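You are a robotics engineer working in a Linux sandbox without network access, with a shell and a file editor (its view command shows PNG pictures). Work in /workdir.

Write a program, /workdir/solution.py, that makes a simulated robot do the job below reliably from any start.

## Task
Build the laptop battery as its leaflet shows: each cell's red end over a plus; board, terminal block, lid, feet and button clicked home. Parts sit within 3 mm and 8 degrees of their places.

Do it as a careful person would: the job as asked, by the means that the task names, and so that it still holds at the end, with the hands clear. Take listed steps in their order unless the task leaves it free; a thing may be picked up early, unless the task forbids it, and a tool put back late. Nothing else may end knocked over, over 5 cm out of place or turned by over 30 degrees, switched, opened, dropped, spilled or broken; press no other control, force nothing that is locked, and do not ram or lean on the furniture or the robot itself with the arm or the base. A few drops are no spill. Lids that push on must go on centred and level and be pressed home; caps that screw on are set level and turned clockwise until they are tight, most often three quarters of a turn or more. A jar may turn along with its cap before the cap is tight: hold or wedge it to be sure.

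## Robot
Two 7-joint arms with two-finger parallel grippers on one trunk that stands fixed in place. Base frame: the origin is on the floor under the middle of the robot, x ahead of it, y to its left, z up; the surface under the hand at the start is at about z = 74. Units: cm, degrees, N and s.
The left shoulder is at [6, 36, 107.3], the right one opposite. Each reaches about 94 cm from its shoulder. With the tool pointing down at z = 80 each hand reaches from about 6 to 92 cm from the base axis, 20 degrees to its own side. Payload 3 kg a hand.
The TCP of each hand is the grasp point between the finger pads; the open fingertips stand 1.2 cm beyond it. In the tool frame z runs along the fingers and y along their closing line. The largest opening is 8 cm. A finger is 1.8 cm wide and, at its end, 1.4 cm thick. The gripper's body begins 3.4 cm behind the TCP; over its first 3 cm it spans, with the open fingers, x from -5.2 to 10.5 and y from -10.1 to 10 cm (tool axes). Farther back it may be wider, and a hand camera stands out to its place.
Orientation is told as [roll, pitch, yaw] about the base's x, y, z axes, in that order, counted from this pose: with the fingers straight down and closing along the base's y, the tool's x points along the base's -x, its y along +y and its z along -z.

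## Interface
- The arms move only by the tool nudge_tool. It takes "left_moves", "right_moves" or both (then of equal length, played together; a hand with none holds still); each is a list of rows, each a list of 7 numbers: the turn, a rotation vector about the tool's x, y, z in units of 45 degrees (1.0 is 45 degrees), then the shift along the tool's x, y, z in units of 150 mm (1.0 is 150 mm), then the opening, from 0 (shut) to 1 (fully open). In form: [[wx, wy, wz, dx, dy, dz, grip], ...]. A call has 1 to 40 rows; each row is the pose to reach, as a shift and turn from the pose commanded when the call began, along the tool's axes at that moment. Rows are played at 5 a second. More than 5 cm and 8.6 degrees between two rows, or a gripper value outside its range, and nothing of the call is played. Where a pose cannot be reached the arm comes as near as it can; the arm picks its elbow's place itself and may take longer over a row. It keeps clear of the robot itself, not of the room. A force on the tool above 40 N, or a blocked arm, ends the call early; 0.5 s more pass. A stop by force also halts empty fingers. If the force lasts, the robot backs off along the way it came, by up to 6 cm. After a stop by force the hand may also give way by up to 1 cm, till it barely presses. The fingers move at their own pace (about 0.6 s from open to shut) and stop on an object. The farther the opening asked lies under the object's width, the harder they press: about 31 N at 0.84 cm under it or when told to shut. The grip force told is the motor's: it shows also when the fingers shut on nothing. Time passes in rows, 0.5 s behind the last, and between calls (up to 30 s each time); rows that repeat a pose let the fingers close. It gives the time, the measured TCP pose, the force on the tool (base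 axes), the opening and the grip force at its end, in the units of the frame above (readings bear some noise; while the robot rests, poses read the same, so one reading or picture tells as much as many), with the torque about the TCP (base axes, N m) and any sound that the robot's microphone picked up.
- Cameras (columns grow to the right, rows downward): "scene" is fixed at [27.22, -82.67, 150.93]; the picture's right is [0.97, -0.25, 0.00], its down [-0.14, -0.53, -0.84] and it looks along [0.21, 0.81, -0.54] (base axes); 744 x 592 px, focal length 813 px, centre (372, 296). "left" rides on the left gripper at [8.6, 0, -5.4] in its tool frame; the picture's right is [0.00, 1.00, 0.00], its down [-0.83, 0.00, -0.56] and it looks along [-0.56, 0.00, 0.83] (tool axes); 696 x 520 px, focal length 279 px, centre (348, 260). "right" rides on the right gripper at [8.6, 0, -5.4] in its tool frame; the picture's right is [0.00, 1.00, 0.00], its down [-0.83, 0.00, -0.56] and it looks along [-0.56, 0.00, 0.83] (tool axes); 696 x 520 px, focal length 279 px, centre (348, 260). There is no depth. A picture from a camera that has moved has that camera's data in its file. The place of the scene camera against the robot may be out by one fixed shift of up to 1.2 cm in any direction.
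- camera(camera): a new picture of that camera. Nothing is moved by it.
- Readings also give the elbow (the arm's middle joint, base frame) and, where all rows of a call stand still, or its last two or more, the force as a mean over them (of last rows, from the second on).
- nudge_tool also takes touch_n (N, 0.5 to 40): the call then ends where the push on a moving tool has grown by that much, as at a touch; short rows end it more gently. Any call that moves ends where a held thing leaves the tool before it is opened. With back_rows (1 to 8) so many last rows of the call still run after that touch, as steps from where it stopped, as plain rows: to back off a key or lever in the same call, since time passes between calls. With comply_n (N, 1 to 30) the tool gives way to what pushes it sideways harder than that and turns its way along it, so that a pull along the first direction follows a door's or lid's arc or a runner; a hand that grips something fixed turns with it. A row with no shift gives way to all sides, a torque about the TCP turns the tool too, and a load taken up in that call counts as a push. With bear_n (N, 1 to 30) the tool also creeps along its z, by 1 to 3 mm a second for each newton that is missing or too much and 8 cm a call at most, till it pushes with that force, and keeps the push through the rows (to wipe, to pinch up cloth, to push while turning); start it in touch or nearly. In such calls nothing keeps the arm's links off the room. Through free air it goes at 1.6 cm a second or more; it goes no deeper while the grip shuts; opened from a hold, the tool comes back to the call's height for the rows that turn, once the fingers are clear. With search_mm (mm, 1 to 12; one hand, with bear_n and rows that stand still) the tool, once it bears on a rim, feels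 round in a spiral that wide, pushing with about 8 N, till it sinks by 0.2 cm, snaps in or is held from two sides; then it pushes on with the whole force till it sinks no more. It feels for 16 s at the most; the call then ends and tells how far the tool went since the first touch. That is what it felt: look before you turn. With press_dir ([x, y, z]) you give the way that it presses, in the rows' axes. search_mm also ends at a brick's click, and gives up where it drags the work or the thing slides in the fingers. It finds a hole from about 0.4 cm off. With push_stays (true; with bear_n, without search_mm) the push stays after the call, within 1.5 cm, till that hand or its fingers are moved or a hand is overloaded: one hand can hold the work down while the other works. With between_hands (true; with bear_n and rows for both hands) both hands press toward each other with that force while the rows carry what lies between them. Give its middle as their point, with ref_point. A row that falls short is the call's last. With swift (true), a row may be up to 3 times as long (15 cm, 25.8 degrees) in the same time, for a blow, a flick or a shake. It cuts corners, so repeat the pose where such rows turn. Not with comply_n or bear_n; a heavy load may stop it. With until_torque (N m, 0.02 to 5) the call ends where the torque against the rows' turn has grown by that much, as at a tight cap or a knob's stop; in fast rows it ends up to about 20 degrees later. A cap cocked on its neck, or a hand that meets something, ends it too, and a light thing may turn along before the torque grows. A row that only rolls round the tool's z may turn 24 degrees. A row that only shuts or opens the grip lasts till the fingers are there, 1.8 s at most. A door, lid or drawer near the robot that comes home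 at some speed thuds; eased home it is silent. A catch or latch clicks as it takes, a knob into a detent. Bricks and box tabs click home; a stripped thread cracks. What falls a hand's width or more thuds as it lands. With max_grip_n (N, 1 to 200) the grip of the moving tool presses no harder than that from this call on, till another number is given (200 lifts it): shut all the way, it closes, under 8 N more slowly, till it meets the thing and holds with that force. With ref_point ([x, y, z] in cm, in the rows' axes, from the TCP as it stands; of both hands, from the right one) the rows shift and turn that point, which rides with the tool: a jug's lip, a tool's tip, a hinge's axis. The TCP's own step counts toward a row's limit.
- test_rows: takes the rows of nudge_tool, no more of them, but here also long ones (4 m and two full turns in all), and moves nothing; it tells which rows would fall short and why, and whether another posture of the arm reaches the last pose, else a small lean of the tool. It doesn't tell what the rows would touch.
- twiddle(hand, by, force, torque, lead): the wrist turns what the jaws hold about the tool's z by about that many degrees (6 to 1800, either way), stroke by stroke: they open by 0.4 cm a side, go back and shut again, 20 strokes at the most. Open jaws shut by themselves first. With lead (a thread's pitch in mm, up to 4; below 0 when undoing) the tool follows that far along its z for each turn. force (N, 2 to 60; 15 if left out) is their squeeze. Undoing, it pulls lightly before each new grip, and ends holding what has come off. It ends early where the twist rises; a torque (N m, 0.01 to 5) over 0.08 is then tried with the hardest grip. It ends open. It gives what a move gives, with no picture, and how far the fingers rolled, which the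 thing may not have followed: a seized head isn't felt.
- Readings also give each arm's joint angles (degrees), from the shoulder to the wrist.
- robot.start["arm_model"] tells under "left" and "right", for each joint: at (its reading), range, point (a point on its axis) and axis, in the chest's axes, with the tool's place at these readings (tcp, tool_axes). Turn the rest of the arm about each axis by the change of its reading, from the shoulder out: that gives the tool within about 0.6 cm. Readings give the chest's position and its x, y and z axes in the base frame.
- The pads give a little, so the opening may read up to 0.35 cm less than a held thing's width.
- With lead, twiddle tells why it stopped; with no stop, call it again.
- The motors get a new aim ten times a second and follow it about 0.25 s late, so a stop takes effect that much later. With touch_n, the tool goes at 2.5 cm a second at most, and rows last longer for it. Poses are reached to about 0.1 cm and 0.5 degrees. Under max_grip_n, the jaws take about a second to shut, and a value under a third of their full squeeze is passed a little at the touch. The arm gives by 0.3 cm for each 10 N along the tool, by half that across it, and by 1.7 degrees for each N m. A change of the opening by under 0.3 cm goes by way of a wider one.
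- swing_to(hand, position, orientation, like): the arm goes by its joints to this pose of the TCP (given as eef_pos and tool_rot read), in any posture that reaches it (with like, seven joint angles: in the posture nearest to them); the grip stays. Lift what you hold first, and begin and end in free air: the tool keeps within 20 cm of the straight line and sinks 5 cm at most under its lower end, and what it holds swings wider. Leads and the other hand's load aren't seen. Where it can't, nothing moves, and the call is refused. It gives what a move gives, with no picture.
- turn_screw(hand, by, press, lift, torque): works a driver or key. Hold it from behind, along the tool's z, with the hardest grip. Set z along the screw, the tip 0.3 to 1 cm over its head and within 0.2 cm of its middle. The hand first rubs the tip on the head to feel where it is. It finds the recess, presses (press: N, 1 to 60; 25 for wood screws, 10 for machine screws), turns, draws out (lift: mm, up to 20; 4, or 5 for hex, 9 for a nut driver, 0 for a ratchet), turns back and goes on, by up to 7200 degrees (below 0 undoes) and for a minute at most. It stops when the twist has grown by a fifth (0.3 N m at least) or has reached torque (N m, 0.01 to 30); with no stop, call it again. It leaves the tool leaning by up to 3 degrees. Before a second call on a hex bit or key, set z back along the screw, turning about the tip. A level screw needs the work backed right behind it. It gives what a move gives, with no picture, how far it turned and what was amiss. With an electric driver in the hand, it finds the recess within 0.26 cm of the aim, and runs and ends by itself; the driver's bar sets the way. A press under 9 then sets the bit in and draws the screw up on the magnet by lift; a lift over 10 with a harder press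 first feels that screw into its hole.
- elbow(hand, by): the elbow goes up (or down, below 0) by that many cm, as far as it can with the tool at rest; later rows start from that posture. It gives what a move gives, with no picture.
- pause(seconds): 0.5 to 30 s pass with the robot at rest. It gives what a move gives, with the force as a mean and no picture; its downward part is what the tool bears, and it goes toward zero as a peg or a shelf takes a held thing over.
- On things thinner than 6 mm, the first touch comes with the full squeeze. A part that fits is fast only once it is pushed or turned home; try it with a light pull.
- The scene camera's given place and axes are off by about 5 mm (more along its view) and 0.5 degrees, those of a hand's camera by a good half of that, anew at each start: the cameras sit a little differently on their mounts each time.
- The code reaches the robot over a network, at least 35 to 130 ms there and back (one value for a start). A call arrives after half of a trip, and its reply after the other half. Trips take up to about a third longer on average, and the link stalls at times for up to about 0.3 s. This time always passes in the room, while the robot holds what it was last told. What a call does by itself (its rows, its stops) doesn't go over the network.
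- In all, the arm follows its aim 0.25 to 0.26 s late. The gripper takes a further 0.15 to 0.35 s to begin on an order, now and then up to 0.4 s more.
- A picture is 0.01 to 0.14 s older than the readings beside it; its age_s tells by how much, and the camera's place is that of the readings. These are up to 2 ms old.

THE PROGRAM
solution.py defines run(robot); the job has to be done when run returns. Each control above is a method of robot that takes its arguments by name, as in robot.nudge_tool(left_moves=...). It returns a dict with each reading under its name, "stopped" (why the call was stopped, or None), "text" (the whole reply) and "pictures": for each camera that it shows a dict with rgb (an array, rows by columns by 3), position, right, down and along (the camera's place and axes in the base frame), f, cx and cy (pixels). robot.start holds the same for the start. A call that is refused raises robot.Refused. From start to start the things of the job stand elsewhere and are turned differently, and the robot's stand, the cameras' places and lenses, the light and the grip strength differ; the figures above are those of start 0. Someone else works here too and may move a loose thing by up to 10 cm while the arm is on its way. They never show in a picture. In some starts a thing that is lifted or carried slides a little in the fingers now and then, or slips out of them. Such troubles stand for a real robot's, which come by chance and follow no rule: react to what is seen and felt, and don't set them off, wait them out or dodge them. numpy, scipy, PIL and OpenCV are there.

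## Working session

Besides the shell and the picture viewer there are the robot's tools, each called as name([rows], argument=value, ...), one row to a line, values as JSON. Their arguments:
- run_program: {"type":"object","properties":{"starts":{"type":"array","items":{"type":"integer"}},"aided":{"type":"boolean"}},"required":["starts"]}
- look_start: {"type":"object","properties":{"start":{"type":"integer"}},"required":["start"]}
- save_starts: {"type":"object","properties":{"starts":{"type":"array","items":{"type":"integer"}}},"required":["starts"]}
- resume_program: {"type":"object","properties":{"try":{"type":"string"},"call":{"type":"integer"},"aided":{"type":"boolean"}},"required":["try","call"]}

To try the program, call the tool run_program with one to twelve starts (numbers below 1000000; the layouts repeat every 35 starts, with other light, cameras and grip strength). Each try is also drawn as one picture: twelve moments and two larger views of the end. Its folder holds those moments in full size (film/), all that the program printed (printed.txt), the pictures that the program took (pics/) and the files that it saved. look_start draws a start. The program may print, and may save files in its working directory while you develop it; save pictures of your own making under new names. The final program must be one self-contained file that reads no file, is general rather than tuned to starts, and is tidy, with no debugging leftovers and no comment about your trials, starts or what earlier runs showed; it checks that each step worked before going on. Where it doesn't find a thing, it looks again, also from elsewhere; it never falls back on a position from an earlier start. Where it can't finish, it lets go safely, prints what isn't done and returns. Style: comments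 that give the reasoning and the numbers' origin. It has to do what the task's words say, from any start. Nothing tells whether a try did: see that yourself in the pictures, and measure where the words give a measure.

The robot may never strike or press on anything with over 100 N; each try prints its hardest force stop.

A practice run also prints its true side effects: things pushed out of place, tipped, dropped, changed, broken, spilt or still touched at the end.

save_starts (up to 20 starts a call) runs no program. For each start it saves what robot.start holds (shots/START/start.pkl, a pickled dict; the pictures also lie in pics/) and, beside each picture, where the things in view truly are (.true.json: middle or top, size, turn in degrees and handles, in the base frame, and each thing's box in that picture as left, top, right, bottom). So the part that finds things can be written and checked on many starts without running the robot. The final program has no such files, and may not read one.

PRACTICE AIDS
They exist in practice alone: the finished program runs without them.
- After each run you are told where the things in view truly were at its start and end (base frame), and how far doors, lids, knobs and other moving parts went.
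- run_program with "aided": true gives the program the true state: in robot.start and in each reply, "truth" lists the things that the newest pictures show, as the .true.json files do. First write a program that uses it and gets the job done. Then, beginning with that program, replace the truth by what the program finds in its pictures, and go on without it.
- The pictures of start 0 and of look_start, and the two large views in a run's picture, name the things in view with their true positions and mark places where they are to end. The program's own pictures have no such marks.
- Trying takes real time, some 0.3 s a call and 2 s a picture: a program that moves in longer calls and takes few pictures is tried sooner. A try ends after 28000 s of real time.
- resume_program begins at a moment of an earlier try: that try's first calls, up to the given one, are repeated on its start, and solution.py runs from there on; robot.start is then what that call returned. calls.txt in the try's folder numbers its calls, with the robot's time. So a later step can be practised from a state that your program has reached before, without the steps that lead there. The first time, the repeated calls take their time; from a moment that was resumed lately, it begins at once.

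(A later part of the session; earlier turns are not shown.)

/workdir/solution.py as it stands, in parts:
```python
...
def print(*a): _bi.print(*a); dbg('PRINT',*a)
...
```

run_program(starts=[36,40,42,43,45,48,50,51,53,54], aided=true)

```text
start 36: the program ran to its end; ended at 1001 s after 591 calls; force stops 0; side effects: none; picture: runs/039_start36/film.png
truly, at the start (base frame, cm): battery cell middle [84.0, 36.1, 74.9], turned 92.0 degrees; battery cell middle [42.7, 49.2, 74.9], turned -167.0 degrees; battery cell middle [65.1, 28.6, 74.9], turned 106.0 degrees; battery cell middle [72.1, 44.6, 74.9], turned -83.0 degrees; battery cell middle [62.3, 49.7, 74.9], turned 93.0 degrees; battery cell middle [55.3, 49.5, 74.9], turned -15.0 degrees; contact plate middle [54.0, -7.2, 74.9], turned -16.0 degrees; contact plate middle [41.4, 2.4, 74.9], turned -96.0 degrees; contact plate middle [42.4, 33.3, 74.9], turned -143.0 degrees; contact plate middle [61.6, 36.9, 75.5], turned 105.0 degrees; protection board middle [46.2, 10.5, 75.4], turned -90.0 degrees; terminal block middle [70.3, -4.7, 75.2], turned 93.0 degrees; battery lid middle [73.2, 20.5, 74.9], turned 96.0 degrees; battery foot middle [47.2, 32.3, 74.5], turned 133.0 degrees; battery foot middle [62.7, -10.5, 74.5], turned 139.0 degrees; release button middle [52.2, 21.2, 74.6], turned 43.0 degrees
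truly, at the end (base frame, cm): terminal block middle [58.7, 3.1, 76.3], turned 90.0 degrees; battery lid middle [58.7, 15.5, 76.9], turned -90.0 degrees; battery foot middle [58.7, 7.1, 77.8], turned -150.0 degrees; slotted stand middle [46.2, 18.5, 74.6], turned -90.0 degrees; battery shell middle [58.7, 15.5, 75.4], turned -90.0 degrees
Looking again, as the hand did not arrive (the held thing left the tool).
Looking again, as the cell is not in the fingers.
Looking again, as the hand did not arrive (the held thing left the tool).
Looking again, as the hand did not arrive (the held thing left the tool).
Looking again, as the hand did not arrive (the held thing left the tool).
Looking again, as the hand did not arrive (the held thing left the tool).
The battery is built.

start 40: the program ran to its end; ended at 1160 s after 696 calls; force stops 0; side effects: none; picture: runs/039_start40/film.png
truly, at the start (base frame, cm): battery cell middle [38.6, 35.8, 74.9], turned 171.0 degrees; battery cell middle [58.4, 46.1, 75.2], turned 102.0 degrees; battery cell middle [74.5, 44.9, 74.9], turned 111.0 degrees; battery cell middle [49.8, 50.0, 74.9], turned -34.0 degrees; battery cell middle [64.6, 50.0, 74.9], turned 86.0 degrees; battery cell middle [40.8, 45.4, 74.9], turned -170.0 degrees; contact plate middle [60.5, 38.7, 75.3], turned 155.0 degrees; contact plate middle [44.8, 29.7, 75.4], turned -105.0 degrees; contact plate middle [72.6, -10.7, 74.9], turned 49.0 degrees; contact plate middle [64.3, 34.0, 74.9], turned 97.0 degrees; protection board middle [43.5, 12.4, 75.4], turned -90.0 degrees; terminal block middle [45.5, -4.8, 75.2], turned -92.0 degrees; battery lid middle [73.5, 16.8, 74.9], turned -90.0 degrees; battery foot middle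 [55.2, -3.8, 74.5], turned 40.0 degrees; battery foot middle [72.5, -0.1, 74.5], turned 90.0 degrees; release button middle [51.5, 0.2, 74.6], turned 131.0 degrees
truly, at the end (base frame, cm): terminal block middle [58.7, 3.1, 76.3], turned -90.0 degrees; battery lid middle [58.7, 15.5, 76.9], turned -90.0 degrees; battery foot middle [58.7, 7.1, 77.8], turned -123.0 degrees; battery foot middle [58.7, 26.3, 77.8], turned 106.0 degrees; release button middle [58.7, 21.7, 77.9], turned -90.0 degrees; cell rest middle [58.2, 40.0, 74.3], turned -90.0 degrees; slotted stand middle [43.5, 20.5, 74.6], turned -90.0 degrees
Looking again, as the hand did not arrive (the held thing left the tool).
Looking again, as the hand did not arrive (stopped in row 12 (left hand): the held thing left the tool; the commanded pose is now the measured one).
Looking again, as the hand did not rise (stopped in row 5 (left hand): the held thing left the tool; the commanded pose is now the measured one).
Looking again, as the hand did not arrive (the held thing left the tool).
Looking again, as the hand did not arrive (the held thing left the tool).
Looking again, as the hand did not arrive (stopped in row 7 (left hand): the held thing left the tool; the commanded pose is now the measured one).
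The battery is built.

start 42: the program ran to its end; ended at 1251 s after 741 calls; force stops 0; side effects: none; picture: runs/039_start42/film.png
truly, at the start (base frame, cm): battery cell middle [44.0, 32.0, 74.9], turned -96.0 degrees; battery cell middle [44.3, 40.4, 74.9], turned 55.0 degrees; battery cell middle [44.0, 22.0, 74.9], turned -1.0 degrees; battery cell middle [84.0, 39.9, 74.9], turned 51.0 degrees; battery cell middle [56.6, 48.7, 74.9], turned -3.0 degrees; battery cell middle [51.2, 32.5, 74.9], turned -17.0 degrees; contact plate middle [48.1, 2.0, 74.9], turned -48.0 degrees; contact plate middle [74.6, 29.2, 74.9], turned 84.0 degrees; contact plate middle [46.5, 48.3, 74.9], turned -34.0 degrees; contact plate middle [60.1, 42.5, 75.5], turned 136.0 degrees; protection board middle [52.6, 10.0, 75.4], turned -93.0 degrees; terminal block middle [62.2, -11.0, 75.2], turned 114.0 degrees; battery lid middle [75.8, 9.9, 74.9], turned -83.0 degrees; battery foot middle [43.5, 5.4, 74.5], turned -81.0 degrees; battery foot middle [66.4, -1.5, 74.5], turned 114.0 degrees; release button middle [55.0, -7.2, 74.6], turned -93.0 degrees
truly, at the end (base frame, cm): terminal block middle [63.7, 3.1, 76.3], turned 89.0 degrees; battery lid middle [63.7, 15.5, 76.9], turned -90.0 degrees; battery foot middle [63.6, 7.1, 77.8], turned -66.0 degrees; battery foot middle [63.7, 26.3, 77.8], turned 114.0 degrees; release button middle [63.7, 21.7, 77.9], turned -90.0 degrees; slotted stand middle [53.0, 18.0, 74.6], turned -93.0 degrees
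Looking again, as the hand did not arrive (the held thing left the tool).
Looking again, as the hand did not arrive (the held thing left the tool).
Looking again, as the hand did not arrive (the held thing left the tool).
Looking again, as the hand did not arrive (the held thing left the tool).
Looking again, as the hand did not arrive (the held thing left the tool).
Looking again, as the hand did not arrive (the held thing left the tool).
Looking again, as the hand did not arrive (the held thing left the tool).
Looking again, as the hand did not arrive (the held thing left the tool).
Looking again, as the hand did not arrive (the held thing left the tool).
The battery is built.

start 43: the program ran to its end; ended at 1752 s after 1000 calls; force stops 0; side effects: none; picture: runs/039_start43/film.png
truly, at the start (base frame, cm): battery cell middle [68.5, 44.4, 74.9], turned 32.0 degrees; battery cell middle [34.0, 39.6, 75.1], turned 33.0 degrees; battery cell middle [57.9, 31.0, 74.9], turned -25.0 degrees; battery cell middle [65.6, 22.5, 74.9], turned -106.0 degrees; battery cell middle [52.2, 50.2, 74.9], turned 110.0 degrees; battery cell middle [35.5, 48.3, 74.9], turned 138.0 degrees; contact plate middle [35.0, 6.1, 74.2], turned -123.0 degrees; contact plate middle [29.9, 23.6, 74.9], turned 31.0 degrees; contact plate middle [38.6, 33.2, 74.9], turned -95.0 degrees; contact plate middle [29.0, 15.1, 74.9], turned -175.0 degrees; protection board middle [36.2, 10.5, 75.4], turned -90.0 degrees; terminal block middle [28.4, 31.1, 75.2], turned -159.0 degrees; battery lid middle [61.9, 3.5, 74.9], turned 99.0 degrees; battery foot middle [42.8, 5.3, 74.5], turned 90.0 degrees; battery foot middle [42.7, 18.3, 74.5], turned -35.0 degrees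; release button middle [38.4, 1.7, 74.6], turned 15.0 degrees
truly, at the end (base frame, cm): terminal block middle [48.7, 3.0, 76.3], turned -90.0 degrees; battery lid middle [48.7, 15.4, 76.9], turned -90.0 degrees; battery foot middle [48.7, 26.2, 77.8], turned 90.0 degrees; battery foot middle [48.7, 7.0, 77.8], turned 61.0 degrees; release button middle [48.7, 21.6, 77.9], turned -90.0 degrees; cell rest middle [48.1, 40.0, 74.3], turned -90.0 degrees; battery shell middle [48.7, 15.4, 75.4], turned -90.0 degrees; slotted stand middle [36.2, 18.5, 74.6], turned -90.0 degrees; parts stand middle [46.2, -76.0, 74.7], turned -90.0 degrees
Looking again, as the hand did not arrive (the held thing left the tool).
Looking again, as there is no free way.
Looking again, as the hand did not arrive (the held thing left the tool).
Looking again, as the hand did not arrive (the held thing left the tool).
Looking again, as the hand did not arrive (the held thing left the tool).
Looking again, as the board is no longer where it was.
Looking again, as the hand did not arrive (the held thing left the tool).
Looking again, as the hand did not arrive (the held thing left the tool).
Looking again, as the hand did not arrive (the held thing left the tool).
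Looking again, as the hand did not arrive (the held thing left the tool).
The battery is built.

start 45: the program ran to its end; ended at 2633 s after 1781 calls; force stops 0; side effects: none; picture: runs/039_start45/film.png
truly, at the start (base frame, cm): battery cell middle [58.5, 36.0, 74.9], turned -44.0 degrees; battery cell middle [50.9, 43.7, 74.9], turned -137.0 degrees; battery cell middle [74.7, 31.7, 74.9], turned 86.0 degrees; battery cell middle [72.5, 55.6, 74.9], turned 6.0 degrees; battery cell middle [76.7, 39.2, 74.9], turned 2.0 degrees; battery cell middle [91.5, 49.3, 74.9], turned -177.0 degrees; contact plate middle [50.2, 25.5, 74.9], turned -134.0 degrees; contact plate middle [54.0, 53.0, 74.9], turned 146.0 degrees; contact plate middle [48.6, 31.9, 74.9], turned -174.0 degrees; contact plate middle [58.4, 4.6, 74.9], turned -56.0 degrees; protection board middle [58.8, 13.1, 75.4], turned -86.0 degrees; terminal block middle [74.4, 9.1, 75.2], turned 164.0 degrees; battery lid middle [79.9, 19.5, 74.9], turned -90.0 degrees; battery foot middle [49.2, 7.9, 74.5], turned 135.0 degrees; battery foot middle [62.0, -4.7, 74.5], turned -166.0 degrees; release button middle [49.7, 14.9, 74.6], turned -113.0 degrees
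truly, at the end (base frame, cm): battery cell middle [70.3, 30.0, 76.0], turned -90.0 degrees; battery cell middle [67.1, 29.9, 76.0], turned -90.0 degrees; battery cell middle [70.5, 15.6, 76.0], turned -90.0 degrees; battery cell middle [67.1, 22.7, 76.0], turned -90.0 degrees; battery cell middle [70.5, 22.7, 76.0], turned -90.0 degrees; battery cell middle [67.1, 15.5, 76.0], turned -90.0 degrees; contact plate middle [68.7, 11.9, 76.0], turned -90.0 degrees; contact plate middle [68.8, 19.2, 76.0], turned 90.0 degrees; contact plate middle [68.8, 26.4, 76.0], turned -91.0 degrees; contact plate middle [68.7, 33.6, 76.0], turned -90.0 degrees; protection board middle [68.2, 10.4, 76.2], turned -92.0 degrees; terminal block middle [74.4, 9.1, 75.2], turned 164.0 degrees; battery lid middle [79.9, 19.5, 74.9], turned -90.0 degrees; battery foot middle [49.2, 7.9, 74.5], turned 135.0 degrees; battery foot middle [62.0, -4.7, 74.5], turned -166.0 degrees; release button middle [49.7, 14.9, 74.6], turned -113.0 degrees
Looking again, as the hand did not arrive (the held thing left the tool).
Looking again, as the hand did not arrive (the held thing left the tool).
Looking again, as the hand did not arrive (the held thing left the tool).
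Looking again, as the contact plate is no longer where it was.
Looking again, as the contact plate is no longer where it was.
Looking again, as the hand did not arrive (the held thing left the tool).
Looking again, as the hand did not arrive (the held thing left the tool).
Looking again, as the hand did not arrive (the held thing left the tool).
Looking again, as the board is no longer where it was.
Looking again, as the board is no longer where it was.
Looking again, as there is no way to grip a board.
Looking again, as the board is no longer where it was.
Looking again, as the board is no longer where it was.
Looking again, as the board is no longer where it was.
Looking again, as the board is no longer where it was.
Looking again, as the board is not in the fingers.
Looking again, as the board is no longer where it was.
Not built in: board, terminal block, lid, foot, foot, button.

start 48: the program ran to its end; ended at 1280 s after 772 calls; force stops 0; side effects: none; picture: runs/039_start48/film.png
truly, at the start (base frame, cm): battery cell middle [28.2, 28.3, 74.9], turned 36.0 degrees; battery cell middle [37.8, 51.0, 74.9], turned -28.0 degrees; battery cell middle [60.6, 39.3, 75.3], turned -19.0 degrees; battery cell middle [48.2, 34.1, 74.9], turned 1.0 degrees; battery cell middle [55.2, 49.2, 74.9], turned 35.0 degrees; battery cell middle [37.2, 32.5, 74.9], turned -21.0 degrees; contact plate middle [42.8, 13.2, 74.9], turned -159.0 degrees; contact plate middle [28.9, 16.6, 74.9], turned 26.0 degrees; contact plate middle [39.1, 0.7, 74.9], turned 144.0 degrees; contact plate middle [42.0, -7.8, 74.9], turned -3.0 degrees; protection board middle [36.2, 10.5, 75.4], turned -90.0 degrees; terminal block middle [56.7, -4.9, 75.2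], turned -116.0 degrees; battery lid middle [63.3, 11.1, 74.9], turned -90.0 degrees; battery foot middle [55.5, 14.6, 74.5], turned -90.0 degrees; battery foot middle [46.3, -7.0, 74.5], turned -63.0 degrees; release button middle [31.1, 3.9, 74.6], turned -47.0 degrees
truly, at the end (base frame, cm): terminal block middle [48.7, 3.1, 76.3], turned -90.0 degrees; battery lid middle [48.7, 15.5, 76.9], turned -90.0 degrees; battery foot middle [48.7, 7.1, 77.8], turned -84.0 degrees; battery foot middle [48.7, 26.3, 77.8], turned -63.0 degrees; release button middle [48.7, 21.7, 77.9], turned -90.0 degrees; cell rest middle [48.2, 40.0, 74.3], turned -90.0 degrees; slotted stand middle [36.3, 18.5, 74.6], turned -89.0 degrees; battery shell middle [48.7, 15.5, 75.4], turned -90.0 degrees; parts stand middle [46.2, -76.0, 74.7], turned -90.0 degrees
Looking again, as the hand did not arrive (the held thing left the tool).
Looking again, as the hand did not arrive (the held thing left the tool).
Looking again, as the hand did not arrive (the held thing left the tool).
Looking again, as the hand did not arrive (the held thing left the tool).
Looking again, as the hand did not arrive (the held thing left the tool).
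Looking again, as the hand did not arrive (the held thing left the tool).
Looking again, as the hand did not arrive (the held thing left the tool).
Looking again, as the hand did not arrive (the held thing left the tool).
Looking again, as the hand did not arrive (the held thing left the tool).
The battery is built.

start 50: the program ran to its end; ended at 2030 s after 1440 calls; force stops 0; side effects: none; picture: runs/039_start50/film.png
truly, at the start (base frame, cm): battery cell middle [71.0, 60.2, 74.9], turned -50.0 degrees; battery cell middle [57.2, 50.0, 75.3], turned 90.0 degrees; battery cell middle [77.4, 45.6, 74.9], turned 85.0 degrees; battery cell middle [62.3, 50.9, 75.4], turned -123.0 degrees; battery cell middle [45.7, 59.7, 74.9], turned -158.0 degrees; battery cell middle [46.4, 41.2, 74.9], turned 87.0 degrees; contact plate middle [44.4, 52.0, 74.9], turned 65.0 degrees; contact plate middle [52.0, 41.4, 74.9], turned 122.0 degrees; contact plate middle [48.3, 7.1, 74.9], turned -152.0 degrees; contact plate middle [44.0, 14.1, 74.9], turned 128.0 degrees; protection board middle [52.7, 15.3, 75.4], turned -86.0 degrees; terminal block middle [51.8, -0.1, 75.2], turned -18.0 degrees; battery lid middle [74.3, 25.7, 74.9], turned -89.0 degrees; battery foot middle [54.4, 9.6, 74.5], turned 103.0 degrees; battery foot middle [63.3, 1.3, 74.5], turned -118.0 degrees; release button middle [56.2, 3.5, 74.6], turned -77.0 degrees
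truly, at the end (base frame, cm): battery cell middle [62.1, 20.5, 76.0], turned -91.0 degrees; battery cell middle [65.5, 27.9, 76.0], turned -89.0 degrees; battery cell middle [62.1, 27.6, 76.0], turned -90.0 degrees; battery cell middle [62.1, 34.8, 76.0], turned -89.0 degrees; battery cell middle [65.5, 20.4, 76.0], turned -90.0 degrees; battery cell middle [65.3, 34.9, 76.0], turned -90.0 degrees; contact plate middle [63.8, 38.5, 76.0], turned 89.0 degrees; contact plate middle [63.8, 24.1, 76.0], turned 90.0 degrees; contact plate middle [63.8, 31.3, 76.0], turned -89.0 degrees; contact plate middle [63.8, 16.9, 76.0], turned 90.0 degrees; protection board middle [58.9, 15.4, 75.9], turned -92.0 degrees; terminal block middle [51.8, -0.1, 75.2], turned -18.0 degrees; battery lid middle [74.3, 25.7, 74.9], turned -89.0 degrees; battery foot middle [54.4, 9.6, 74.5], turned 103.0 degrees; battery foot middle [63.3, 1.3, 74.5], turned -118.0 degrees; release button middle [56.2, 3.5, 74.6], turned -77.0 degrees
Looking again, as the hand did not arrive (stopped in row 7 (left hand): the held thing left the tool; the commanded pose is now the measured one).
Looking again, as the hand did not arrive (the held thing left the tool).
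Looking again, as the board is no longer where it was.
Looking again, as the board is no longer where it was.
Looking again, as the board is no longer where it was.
Looking again, as the board is no longer where it was.
Looking again, as the board is no longer where it was.
Looking again, as the board is no longer where it was.
Looking again, as the board is no longer where it was.
Looking again, as the board is no longer where it was.
Looking again, as the board is no longer where it was.
Not built in: board, terminal block, lid, foot, foot, button.

start 51: the program ran to its end; ended at 980 s after 572 calls; force stops 0; side effects: none; picture: runs/039_start51/film.png
truly, at the start (base frame, cm): battery cell middle [63.9, 60.6, 74.9], turned 18.0 degrees; battery cell middle [40.0, 51.7, 74.9], turned -159.0 degrees; battery cell middle [40.5, 38.7, 74.9], turned 93.0 degrees; battery cell middle [65.5, 42.6, 74.9], turned 165.0 degrees; battery cell middle [54.3, 44.8, 75.2], turned -114.0 degrees; battery cell middle [43.4, 46.2, 75.2], turned -3.0 degrees; contact plate middle [46.1, 7.3, 74.9], turned -126.0 degrees; contact plate middle [60.5, -0.5, 74.9], turned -121.0 degrees; contact plate middle [41.5, 1.1, 74.9], turned 154.0 degrees; contact plate middle [40.2, 19.2, 74.9], turned 125.0 degrees; protection board middle [47.6, 20.8, 75.4], turned -95.0 degrees; terminal block middle [59.5, 4.5, 75.2], turned 164.0 degrees; battery lid middle [69.8, 27.1, 74.9], turned -92.0 degrees; battery foot middle [70.4, 9.4, 74.5], turned 85.0 degrees; battery foot middle [80.1, 10.8, 74.5], turned 3.0 degrees; release button middle [46.1, 13.5, 74.6], turned -87.0 degrees
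truly, at the end (base frame, cm): terminal block middle [58.7, 13.1, 76.3], turned 90.0 degrees; battery lid middle [58.7, 25.5, 76.9], turned -90.0 degrees; battery foot middle [58.8, 36.3, 77.8], turned 69.0 degrees; battery foot middle [58.7, 17.1, 77.8], turned 3.0 degrees; release button middle [58.8, 31.7, 77.9], turned -90.0 degrees; cell rest middle [57.2, 49.7, 74.3], turned -89.0 degrees; slotted stand middle [48.4, 28.9, 74.6], turned -95.0 degrees; battery shell middle [58.7, 25.5, 75.4], turned -90.0 degrees
Looking again, as the hand did not arrive (the held thing left the tool).
Looking again, as the hand did not arrive (the held thing left the tool).
Looking again, as the hand did not arrive (the held thing left the tool).
The battery is built.

start 53: the program ran to its end; ended at 1076 s after 720 calls; force stops 0; side effects: bt cell on the floor; picture: runs/039_start53/film.png
truly, at the start (base frame, cm): battery cell middle [33.0, 28.0, 74.9], turned 83.0 degrees; battery cell middle [35.8, 52.3, 74.9], turned 70.0 degrees; battery cell middle [47.7, 27.5, 74.9], turned -101.0 degrees; battery cell middle [80.5, 46.2, 74.9], turned -64.0 degrees; battery cell middle [49.5, 37.2, 74.9], turned -154.0 degrees; battery cell middle [63.0, 31.8, 74.9], turned -96.0 degrees; contact plate middle [64.2, 55.7, 74.9], turned 44.0 degrees; contact plate middle [43.8, 11.3, 75.2], turned 27.0 degrees; contact plate middle [40.5, 40.8, 75.3], turned 120.0 degrees; contact plate middle [38.0, 5.9, 74.9], turned -74.0 degrees; protection board middle [41.2, 15.5, 75.4], turned -90.0 degrees; terminal block middle [46.1, -2.2, 75.2], turned 28.0 degrees; battery lid middle [65.7, 7.5, 74.9], turned 81.0 degrees; battery foot middle [65.4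, 23.9, 74.5], turned -7.0 degrees; battery foot middle [71.4, 29.5, 74.5], turned -35.0 degrees; release button middle [40.9, -0.2, 74.6], turned -92.0 degrees
truly, at the end (base frame, cm): battery cell middle [55.4, 15.5, 76.0], turned -90.0 degrees; battery cell middle [52.0, 22.6, 76.0], turned -90.0 degrees; battery cell middle [52.0, 29.9, 76.0], turned -90.0 degrees; battery cell middle [55.5, 22.6, 76.0], turned -90.0 degrees; battery cell middle [55.5, 29.9, 76.0], turned -90.0 degrees; contact plate middle [53.8, 11.9, 76.0], turned 90.0 degrees; contact plate middle [53.7, 26.3, 76.0], turned 90.0 degrees; contact plate middle [53.7, 19.1, 76.0], turned 90.0 degrees; contact plate middle [53.7, 33.5, 76.0], turned -90.0 degrees; protection board middle [41.2, 15.5, 75.4], turned -90.0 degrees; terminal block middle [46.1, -2.2, 75.2], turned 28.0 degrees; battery lid middle [65.7, 7.5, 74.9], turned 81.0 degrees; battery foot middle [65.4, 23.9, 74.5], turned -7.0 degrees; battery foot middle [71.4, 29.5, 74.5], turned -35.0 degrees; release button middle [40.9, -0.2, 74.6], turned -92.0 degrees; cell rest middle [53.2, 45.0, 74.3], turned -90.0 degrees
Looking again, as the contact plate is no longer where it was.
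Looking again, as the hand did not arrive (the held thing left the tool).
Not built in: cell, board, terminal block, lid, foot, foot, button.

start 54: the program ran to its end; ended at 1059 s after 637 calls; force stops 0; side effects: none; picture: runs/039_start54/film.png
truly, at the start (base frame, cm): battery cell middle [37.0, 50.7, 75.2], turned -177.0 degrees; battery cell middle [42.9, 18.8, 74.9], turned 98.0 degrees; battery cell middle [66.7, 47.4, 74.9], turned -108.0 degrees; battery cell middle [63.2, 60.4, 74.9], turned -38.0 degrees; battery cell middle [54.5, 56.1, 75.1], turned -136.0 degrees; battery cell middle [32.4, 58.5, 74.9], turned 101.0 degrees; contact plate middle [45.1, 59.8, 74.9], turned 18.0 degrees; contact plate middle [41.8, 7.2, 74.9], turned 180.0 degrees; contact plate middle [34.9, 34.2, 75.2], turned 30.0 degrees; contact plate middle [33.8, 42.0, 74.9], turned 22.0 degrees; protection board middle [34.8, 14.2, 75.4], turned -94.0 degrees; terminal block middle [54.6, 0.3, 75.2], turned 157.0 degrees; battery lid middle [60.1, 25.0, 74.9], turned -92.0 degrees; battery foot middle [60.0, 0.6, 74.5], turned 81.0 degrees; battery foot middle [54.1, 13.5, 74.5], turned 102.0 degrees; release button middle [30.2, 41.4, 74.6], turned 87.0 degrees
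truly, at the end (base frame, cm): terminal block middle [48.7, 13.1, 76.3], turned 90.0 degrees; battery lid middle [48.7, 25.5, 76.9], turned -90.0 degrees; battery foot middle [48.6, 36.3, 77.8], turned 81.0 degrees; battery foot middle [48.8, 17.1, 77.8], turned 117.0 degrees; release button middle [48.7, 31.7, 77.9], turned 91.0 degrees; cell rest middle [49.8, 49.6, 74.3], turned -90.0 degrees; battery shell middle [48.7, 25.5, 75.4], turned -90.0 degrees; slotted stand middle [35.4, 22.2, 74.6], turned -94.0 degrees; parts stand middle [46.2, -66.0, 74.7], turned -90.0 degrees
Looking again, as the hand did not arrive (the held thing left the tool).
Looking again, as the contact plate is no longer where it was.
Looking again, as there is no free way.
Looking again, as the hand did not arrive (stopped in row 18 (left hand): the held thing left the tool; the commanded pose is now the measured one).
Looking again, as the hand did not arrive (the held thing left the tool).
Looking again, as the hand did not arrive (the held thing left the tool).
Looking again, as the hand did not arrive (the held thing left the tool).
The battery is built.
```

```bash
cd /workdir && ls dev/src && wc -l dev/src/*.py && ./bl 039 45 30 | cut -c1-220 && ./bl 039 50 30 | cut -c1-220
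```

```text
10_geometry.py
20_kinds.py
30_arm.py
40_views.py
50_tray.py
60_fitting.py
65_search.py
70_bench.py
80_planner.py
85_hand.py
90_job.py
   132 dev/src/10_geometry.py
   185 dev/src/20_kinds.py
   229 dev/src/30_arm.py
   137 dev/src/40_views.py
    89 dev/src/50_tray.py
   147 dev/src/60_fitting.py
   169 dev/src/65_search.py
   281 dev/src/70_bench.py
   427 dev/src/80_planner.py
   194 dev/src/85_hand.py
   332 dev/src/90_job.py
  2322 total
INJECT board 0.96
PRINT  the hand did not arrive (the held thing left the tool).
EX [69.49 21.34 77.42] 0.25 [66.32 23.42 77.44] [ 0.19 0 0.98] 0.32
EX [69.31 30.44 76.61] 0.57 [69.48 30.99 76.96] [-0.01 -0.01 1. ] 0.54
EX [67.58 15.64 78.69] 0.37 [67.86 15.69 78.9 ] [-0.09 0 1. ] 0.45
EX [68.34 9.62 75.82] 0.36
PL True 0.42 [69.47 30.98 78.35 0.33 -0.47 0 0.25] 4.4
PRINT  the board is no longer where it was.
EX [69.42 23.8 77.49] 0.75 [69.47 23.56 77.09] [-0.01 0.02 1. ] 0.44
EX [70.11 17.14 77.56] 0.7 [66.31 16.36 77.33] [0.22 0.02 0.98] 0.44
EX [69.26 30.85 77.43] 0.37 [68.08 30.77 78.03] [ 0.04 0 1. ] 0.46
EX [69.38 30.1 76.66] 0.56 [69.32 30.16 76.41] [-0.03 -0.01 1. ] 0.36
EX [70.85 16.6 78.15] 0.48 [71.22 17.04 78.86] [-0.05 0.01 1. ] 0.42
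EX [69.05 30.96 77.37] 0.55 [69.48 31. 77.01] [-0.01 0.02 1. ] 0.45
EX [69.26 15.64 77.43] 0.49 [69.46 15.76 77.65] [-0.03 0.03 1. ] 0.45
EX [65.86 30.44 78.31] 0.38 [66.18 30.81 77.1 ] [0 0.01 1. ] 0.51
EX [66.97 24.44 77.02] 0.25
PL True 0.42 [66.18 30.83 78.49 -0.83 -0.1 0 -0.05] 4.4
PRINT  the board is no longer where it was.
EX [68.79 23.74 78.14] 0.36 [69.46 23.77 77.1 ] [-0.05 0.01 1. ] 0.47
EX [68.27 10.28 76.03] 0.5 [68.27 10.38 76.27] [ 0.26 -0.7 0.67] 0.51
EX [65.91 15.57 78.04] 0.47 [66.06 15.62 77.38] [-0.01 0.01 1. ] 0.36
EX [66. 30.07 76.88] 0.47 [66.06 30.12 77.3 ] [0 0.03 1. ] 0.41
EX [69.01 30.19 77.73] 0.58 [69.45 30.99 77.05] [-0.02 -0.02 1. ] 0.5
EX [66. 30.07 76.6 ] 0.45 [66.07 30.04 75.41] [-0.03 0.01 1. ] 0.55
EX [69.02 15.6 78.13] 0.45 [68.12 16.24 77.91] [-0.02 -0.1 1. ] 0.39
PRINT  there is no way to grip a board.
EX [66.8 23.69 77.48] 0.75 [66.16 23.75 77.35] [0.05 0 1. ] 0.38
EX [65.97 30.09 76.79] 0.44 [66.07 30.12 77.3 ] [-0.02 0.1 0.99] 0.33
EX [69.34 29.7 76.7 ] 0.55 [71.01 30.87 77.33] [-0.12 -0.01 0.99] 0.47
INJECT board 0.31
PRINT  the hand did not arrive (the held thing left the tool).
EX [60.63 20.84 77.46] 0.31 [61.03 21.4 77.63] [-0.09 -0.01 1. ] 0.31
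EX [62.83 26.33 77.3 ] 0.3
EX [62.73 20.47 77.65] 0.48 [62.94 20.34 77.56] [-0.02 0.01 1. ] 0.4
EX [64.31 35. 76.26] 0.47 [61.1 35.61 77.78] [ 0.16 -0.01 0.99] 0.46
EX [60.97 34.96 76.94] 0.42 [61.03 35.02 77.43] [-0.03 0.03 1. ] 0.34
EX [64.06 29.32 78.04] 0.41 [63.05 27.93 77.25] [0.09 0.06 0.99] 0.34
EX [61. 35.72 77.72] 0.59 [61.19 35.75 77.01] [0 0.04 1. ] 0.51
EX [64.2 20.44 77.61] 0.49 [64.51 20.15 77.28] [ 0.04 0 1. ] 0.48
EX [59.03 15.33 75.84] 0.22 [59.05 15.35 75.78] [-0.23 0.02 0.97] 0.4
EX [62.74 35.23 77.57] 0.44 [62.9 35.09 77.37] [0.02 0.02 1. ] 0.43
PL True 3.26 [ 58.73 15.38 77.44 13.29 -0.22 0 -93.32] 4.4
PRINT  the board is no longer where it was.
EX [61.25 21.39 77.45] 0.41
EX [66.28 19.28 76.7 ] 0.39 [66.34 19.36 76.07] [-0.03 0 1. ] 0.4
EX [64.14 35.16 77.77] 0.49 [64.33 35.1 77.68] [-0.02 0.02 1. ] 0.32
EX [64.19 29.05 77.93] 0.47 [64.52 29.54 77.19] [0.06 0.02 1. ] 0.42
EX [60.93 35.11 78.11] 0.44 [61.03 35.06 77.45] [-0.01 0.04 1. ] 0.33
EX [64. 20.56 78.04] 0.31 [63.17 21.23 77.5 ] [0.04 0.04 1. ] 0.34
EX [64.4 35. 76.53] 0.59 [64.34 35.06 76.51] [-0.03 0.02 1. ] 0.39
EX [64.21 20.41 77.55] 0.54 [64.51 20.53 77.69] [-0.02 0 1. ] 0.43
EX [60.95 35.37 78.15] 0.5 [61.07 35.09 77.48] [0.01 0.03 1. ] 0.39
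EX [64.15 29.17 78.48] 0.24 [64.5 29.32 79.04] [-0.02 0.04 1. ] 0.44
PL True 0.33 [64.47 29.38 80.43 -2.39 -1.25 0 0.74] 4.4
PRINT  the board is no longer where it was.
EX [61.09 21.3 77.96] 0.72 [63. 21.1 76.82] [-0.09 0.02 1. ] 0.33
EX [65. 21.62 78. ] 0.66 [63.09 21.42 77.43] [ 0.11 -0.01 0.99] 0.41
EX [66.06 28.86 77.65] 0.51 [66.31 28.82 77.59] [-0.02 -0.01 1. ] 0.44
EX [64.26 35.28 77.59] 0.47 [64.3 35.13 77.48] [-0.02 0.02 1. ] 0.31
```

```bash
cd /workdir && cat dev/src/90_job.py
```

```text
# ---------------------------------------------------------------------------
# Building
# ---------------------------------------------------------------------------

PRESS = 26.0           # N; more than the catches need
HARD_PRESS = 32.0      # N; with the arm's lag this comes close to the robot's own stop at 40 N
HOME = 0.25            # the task allows a part 0.3 cm
# Aims beside a seat, as far apart as the chamfer of the board's slot takes in.
PROBES = ((0, 0), (0, 0), (0.1, 0), (-0.1, 0), (0, 0.1), (0, -0.1), (0.2, 0), (-0.2, 0))
STEPS_PER_SEAT = 20    # finding, drawing out and standing up a fallen part can take eight


class Builder(Scout):
    """Moves the parts into their seats and checks each move."""

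    def __init__(self, robot):
        super().__init__(robot)
        self.held_width = 0.0      # the opening at which the fingers hold the part
        self.origin = None         # where the part in the hand was picked up
        self.target = None         # the pose of the tool that the step is heading for
        self.mishap = None         # where something went wrong that has not been looked into yet
        self.pressed = set()       # seats pressed in vain since the last pick
        self.catches = 0           # the count of catches that held before this part
        self.searches = 0          # in a row, for a part that is needed now

    @property
    def clicked(self):
        return self.arm.catches > self.catches

    @property
    def holding(self):
        """The pads give by up to 0.3 cm; a part thinner than that must still keep them apart."""
        give = min(0.3, 0.75 * self.held_width)
        return self.held is not None and abs(self.arm.width - self.held_width) < give

    def check_hold(self):
        if self.held and not self.holding:
            raise Setback(f"the {self.held.kind.name} is not in the fingers")

    def head_for(self, tool):
        """Travel to right above this pose."""
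        self.target = tool
        if not self.travel(self.planner.hover(tool, load_of(tool, self.held)), tool):
            raise Setback("there is no free way")
        self.check_hold()

    def approach(self, goal, tolerance=0.04):
        """Come to rest at a pose just above the work. A touch below that pose is only the arm's overshoot."""
        stopped = self.arm.move(goal, step=0.5, rest=1, touch_n=2 * TOUCH)
        self.check_hold()
        if stopped and self.arm.pose[2, 3] > goal[2, 3]:
            raise Setback("something is in the way")
        self.arm.settle(goal, tolerance)

    def lower(self, goal, beyond, force=TOUCH):
        """Go down to beyond the goal, or till the push is this hard; return the height left."""
        self.arm.move(shift(z=-beyond) @ goal, step=0.15 if force > TOUCH else 0.1, touch_n=force)
        self.check_hold()
        return self.arm.pose[2, 3] - goal[2, 3]

    def release(self, spare):
        """Open by only this much, so that the fingers do not push the neighbours, and rise."""
        self.arm.set_opening(self.arm.width + spare)
        self.held = self.target = None
        self.rise()

    def pick(self, part, grip):
        """Grip the part, check by the opening that it is held, and lift it."""
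        arm = self.arm
        tool = part.pose @ grip.tool
        along_pads = unit(UP - tool[:3, 1] * tool[2, 1])
        self.approach(shift(*along_pads * (0.6 + part.kind.bite)) @ tool, 0.08)
        thin = part.kind.extent(levelled(part.pose)) < 0.3  # then the fingertips feel for what it lies on
        if self.lower(tool, 0.2 if thin else 0.0, TOUCH / 2 if thin else TOUCH) > 0.3:
            raise Setback(f"the fingers met something beside the {part.kind.name}")
        # Fingertips that rub on the table can jam as they close.
        if arm.reply["stopped"] and not thin:
            arm.move(shift(z=0.08) @ arm.aim)
        if arm.set_opening(0.0):
            arm.move(shift(z=0.1) @ arm.aim, rest=5)
        self.bench.loose.remove(part)
        self.held, self.held_width = Part(part.kind, grip.pinched(inv(arm.pose) @ part.pose)), grip.width
        self.check_hold()
        self.held_width, self.origin = arm.width, part.pose
        self.pressed.clear()
        self.rise()
        self.catches = arm.catches

    def measure_held(self, view, pivot=1.5):
        """See how the part lies in the fingers now. Only a clearly better fit shows a big slide."""
        held = self.held
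        pose = view.tool @ held.pose
        seen = fit(held.kind, pose, [view], held_slack(held, 0.08, pivot))
        slid = fit(held.kind, pose, [view], held_slack(held, 0.36, 10.0), reaches=(24, 12, 8, 5))
        dbg('HELD', held.kind.name, place_of(inv(view.tool) @ seen.pose), difference(inv(held.pose), inv(seen.pose) @ view.tool), seen.support, 'wide', difference(inv(held.pose), inv(slid.pose) @ view.tool), slid.support)
        if slid.support > seen.support + 0.16:
            seen = slid
        if seen.support > LIKELY:
            held.pose = inv(view.tool) @ seen.pose

    def measure_lid(self, view):
        """Pressing the lid on can shift the battery by the jig's play of 0.1 cm each way."""
        pose = self.bench.built[LID_SEAT].pose
        slack = lying_slack(LID, pose, 0.06, 0.01, 0, 0.2)
        seen = fit(LID, pose, [view], slack, load_of(view.tool, self.held), reaches=(8, 5))
        dbg('HOST', difference(pose, seen.pose), seen.support)
        trusted = seen.support > LIKELY and norm(seen.place - place_of(pose)) < 0.18
        self.bench.hosts[LID] = seen.pose if trusted else pose

    def insert(self, seat, twin, aside):
        """Bring the held part down into its seat, aiming this far aside; return whether it went in."""
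        arm, view = self.arm, self.look()
        self.measure_held(view, 5.0 if seat.kind is BOARD else 1.5)  # a touch can pivot it on its thin ends
        if seat.host is LID:
            self.measure_lid(view)
        tool = self.bench.seat_pose(seat) @ shift(*aside) @ twin @ inv(self.held.pose)
        drop = self.planner.drop_at(seat, tool)
        tool = shift(z=drop) @ tool
        if self.planner.clearance(tool, arm.width) < 0:
            raise Setback(f"the {seat.kind.name} has turned too far in the fingers")
        self.approach(shift(z=seat.entry + 0.25) @ tool)
        left = self.lower(tool, 0.15)
        dbg('LOWERED', seat.kind.name, left, arm.catches)
        if left > HOME and not self.clicked:
            # On a rim, bear down and feel for the way in; feeling would tip the board over in the fingers.
            feeling = {} if seat.kind is BOARD else {"search_mm": 3}
            arm.play([arm.aim] * 8, bear_n=9, press_dir=arm.downward, **feeling)
            self.check_hold()
            left = arm.pose[2, 3] - tool[2, 3]
            dbg('SEARCHED', left, arm.catches)
        if left > HOME + 0.1 and not self.clicked:
            return False
        if seat.click and not self.clicked:
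            self.lower(arm.aim, 1.8, PRESS)
            dbg('PRESSED', place_of(arm.pose) - place_of(tool), arm.catches)
            # Without a click it may have sunk into a gap beside its socket, the thin board most easily.
            astray = norm((place_of(arm.pose) - place_of(tool))[:2]) > 0.2 or (seat.kind is BOARD and not drop)
            return self.clicked or not astray
        return True

    def press(self, seat, force):
        """Push on the part's top with the shut fingertips; return how far too high it stands."""
        pose = self.bench.seat_pose(seat)
        top = carry(pose, (0, 0, seat.kind.half[2] + TIP))
        tools = [tool_pose(top, yaw_of(pose) + yaw) for yaw in (0, 180, 90, -90)]
        tools[:2] = sorted(tools[:2], key=lambda tool: self.planner.effort(self.arm.aim, tool))
        tool = next((tool for tool in tools if self.planner.airy(tool, 0)), None)
        if tool is None:
            raise Setback(f"the hand has no room over the {seat.kind.name}")
        self.arm.opening = 0.0
        self.head_for(tool)
        left = self.lower(tool, 0.4 + force / 25, force)  # the arm gives 0.3 cm for each 10 N
        dbg('FINGERTIP', seat.kind.name, left, self.arm.catches)
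        self.target = None
        self.rise()
        return left

    def press_home(self, seat, pose):
        """Press the part down; it is built in once it has clicked and stands at its right height."""
        left = self.press(seat, PRESS if seat.click and not self.clicked else TOUCH)
        if seat.click and not self.clicked:
            left = self.press(seat, HARD_PRESS)
        if abs(left) > HOME or (seat.click and not self.clicked):
            self.pressed.add(seat)
            raise Setback(f"the {seat.kind.name} is not home")
        pose = shift(z=left) @ pose
        self.bench.built[seat], self.catches = Part(seat.kind, pose), self.arm.catches
        if seat.kind is LID:
            self.bench.hosts[LID] = pose

    def build_in(self, seat, goal):
        """Put the held part into its seat, let go, see that it is there and press it home."""
        twin = inv(self.bench.seat_pose(seat)) @ goal
        # The lid can rest on the tray, where it is easier to grip well than where it came from.
        for aside in PROBES if seat.kind is BOARD else PROBES[:3]:
            if self.insert(seat, twin, aside) or seat.kind is LID:
                break
            self.rise()
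        else:
            raise Setback(f"the {seat.kind.name} does not go in")
        self.release(0.45)
        part = Part(seat.kind, self.bench.seat_pose(seat) @ twin)
        if not self.bench.still_there(part, [self.look()], lean=1.0, up=0.1):
            raise Setback(f"the {seat.kind.name} is not seen in its place")
        self.press_home(seat, part.pose)

    def set_down(self, goal):
        """Lower the held part till it touches, let go and see how it has come to rest."""
        if self.bench.slotted(Part(self.held.kind, goal)):  # a slot needs as good an aim as a seat
            self.measure_held(self.look())
            self.approach(shift(z=0.5) @ goal @ inv(self.held.pose))
        self.lower(goal @ inv(self.held.pose), 0.3, TOUCH / 2)
        part = Part(self.held.kind, self.arm.pose @ self.held.pose)
        self.release(0.8)
        self.rise(2.0)
        self.bench.loose += self.examine(part)

    def draw_out(self, plan):
        """Bear lightly on the part with the shut fingertips and slide it over the table."""
        arm = self.arm
        if abs(self.lower(plan.part.pose @ plan.grip.tool, 0.5)) > 0.4:
            raise Setback(f"the fingertips did not come down on the {plan.part.kind.name}")
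        self.bench.loose.remove(plan.part)
        goal = plan.goal @ inv(plan.part.pose) @ arm.aim
        if arm.move(goal, step=0.5, bear_n=TOUCH, press_dir=arm.downward, touch_n=PRESS):
            raise Setback(f"the {plan.part.kind.name} does not slide")
        self.target = None
        self.rise(2.0)
        self.search(place_of(arm.pose))  # it may have come only part of the way

    def plan(self, seat):
        """The easiest move towards filling this seat; what lies on the jig has to go first."""
        bench, planner = self.bench, self.planner
        in_the_way = list(filter(bench.on_jig, bench.loose))
        mine = [part for part in bench.loose if part.kind is seat.kind]
        ways = (planner.to_seat, planner.stood_up, planner.set_aside, planner.drawn_out)
        for parts, way in itertools.product((in_the_way, mine), ways):
            plans = [way(part, seat, bench.things(but=[part])) for part in parts
                     if part in mine or way != planner.to_seat]
            if any(plans):
                return min(filter(None, plans), key=lambda plan: plan.cost)
        if planner.shunned:
            planner.shunned.clear()
            return self.plan(seat)
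        bench.loose.remove(mine[0])  # a new look may show it otherwise
        self.mishap = mine[0].place
        raise Setback(f"there is no way to grip a {seat.kind.name}")

    def step(self, seat):
        """One move of a part: into this seat, or to where that becomes possible."""
        arm, bench = self.arm, self.bench
        mine = [part for part in bench.loose if part.kind is seat.kind]
        self.searches = 0 if mine else self.searches + 1
        if not mine:
            return self.search(place_of(arm.pose))
        for part in mine:
            found = bench.seat_under(part)
            if found and found[0] not in self.pressed:
                bench.loose.remove(part)
                self.catches = min(self.catches, sum(built.click for built in bench.built))
                return self.press_home(*found)
        plan = self.plan(seat)
        dbg('PLAN', plan.part.kind.name, bool(plan.seat), plan.cost, arm.coordinates(plan.part.pose @ plan.grip.tool), plan.grip.width)
        arm.opening = plan.grip.opening
        self.head_for(plan.part.pose @ plan.grip.tool)
        seen = bench.still_there(plan.part, [self.look()])
        if seen is None:
            bench.loose.remove(plan.part)
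            raise Setback(f"the {plan.part.kind.name} is no longer where it was")
        plan.part.pose = seen.pose
        if plan.grip.closing is None:
            return self.draw_out(plan)
        self.pick(plan.part, plan.grip)
        self.head_for(plan.goal @ inv(self.held.pose))
        return self.build_in(seat, plan.goal) if plan.seat else self.set_down(plan.goal)

    def inspect(self):
        """Look along the battery; return whether all that was built in and can be seen still is."""
        bench, count = self.bench, len(self.bench.built)
        clicking = [seat for seat in bench.built if seat.click]
        if self.arm.catches < len(clicking):  # one of them has popped out again
            for seat in filter(bench.uncovered, clicking):
                self.press(seat, PRESS)
        self.rise(2.0)
        bench.forget_moved([self.look_at(carry(bench.frame, (x, 0, 2)), 17 * UP) for x in (-9, 0, 9)])
        return len(bench.built) == count

    def let_go(self):
        """Put back what is in the hand; if that fails too, lower it till it touches and open there."""
        origin, self.origin = self.origin, None
        if self.holding and origin is not None:
            self.head_for(origin @ inv(self.held.pose))
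            self.set_down(origin)
        elif self.held and self.arm.width > 0.15:
            self.arm.move(shift(z=-8) @ self.arm.aim, step=0.4, touch_n=TOUCH)
            self.release(1.0)
        self.held = None
        self.rise(3.0)

    def recover(self):
        """Empty the hand and look around. The pose that failed is shunned, unless the part just slipped."""
        if self.target is not None and (self.holding or not self.held):
            self.planner.shunned.append(self.target)
        self.target = None
        self.let_go()
        self.search(self.mishap)
        self.mishap = None

    def build(self):
        """Fill the seats in the leaflet's order, with a last look before the lid goes on and at the end."""
        bench, steps = self.bench, []
        while True:
            seat = next((seat for seat in SEATS if seat not in bench.built), None)
            steps.append(seat)
            if steps.count(seat) > STEPS_PER_SEAT or self.searches > 2:
                return
            try:
                if self.mishap is not None:
                    self.recover()
                elif seat and (bench.covered or seat.kind is not LID):
                    self.step(seat)
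                elif self.inspect():
                    bench.covered = True
                    if seat is None:
                        return
            except (Setback, self.robot.Refused) as trouble:
                print(f"Looking again, as {trouble}.")
                if self.mishap is None:
                    self.mishap = place_of(self.arm.pose)

    def withdraw(self):
        """Empty the hand and take it well clear of the battery."""
        self.origin = None
        self.let_go()
        self.arm.opening = FULL_OPENING
        if not self.travel(self.arm.first_pose):
            self.travel(tool_pose(self.planner.hub + 8 * UP))


def run(robot):
    """Build the battery, and tell what is left undone."""
    builder = Builder(robot)
    try:
        builder.explore()
        dbg('STOCK', ' '.join('%s %.2f' % (p.kind.name[-5:], p.score) for p in builder.bench.loose))
        builder.build()
        builder.withdraw()
    except (Setback, robot.Refused) as trouble:
        print(f"Stopping, as {trouble}.")
    built = builder.bench.built if builder.bench else {}
    undone = [seat.kind.name for seat in SEATS if seat not in built]
    print(f"Not built in: {', '.join(undone)}." if undone else "The battery is built.")
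```

```bash
cd /workdir && ./mkfinal && cp solution.py dev/final_040.py && wc solution.py && grep -n "dbg\|harness\|open(" solution.py | head; python -c "import ast;ast.parse(open('solution.py').read());print('ok')"
```

```text
  2310  14771 116651 solution.py
ok
```

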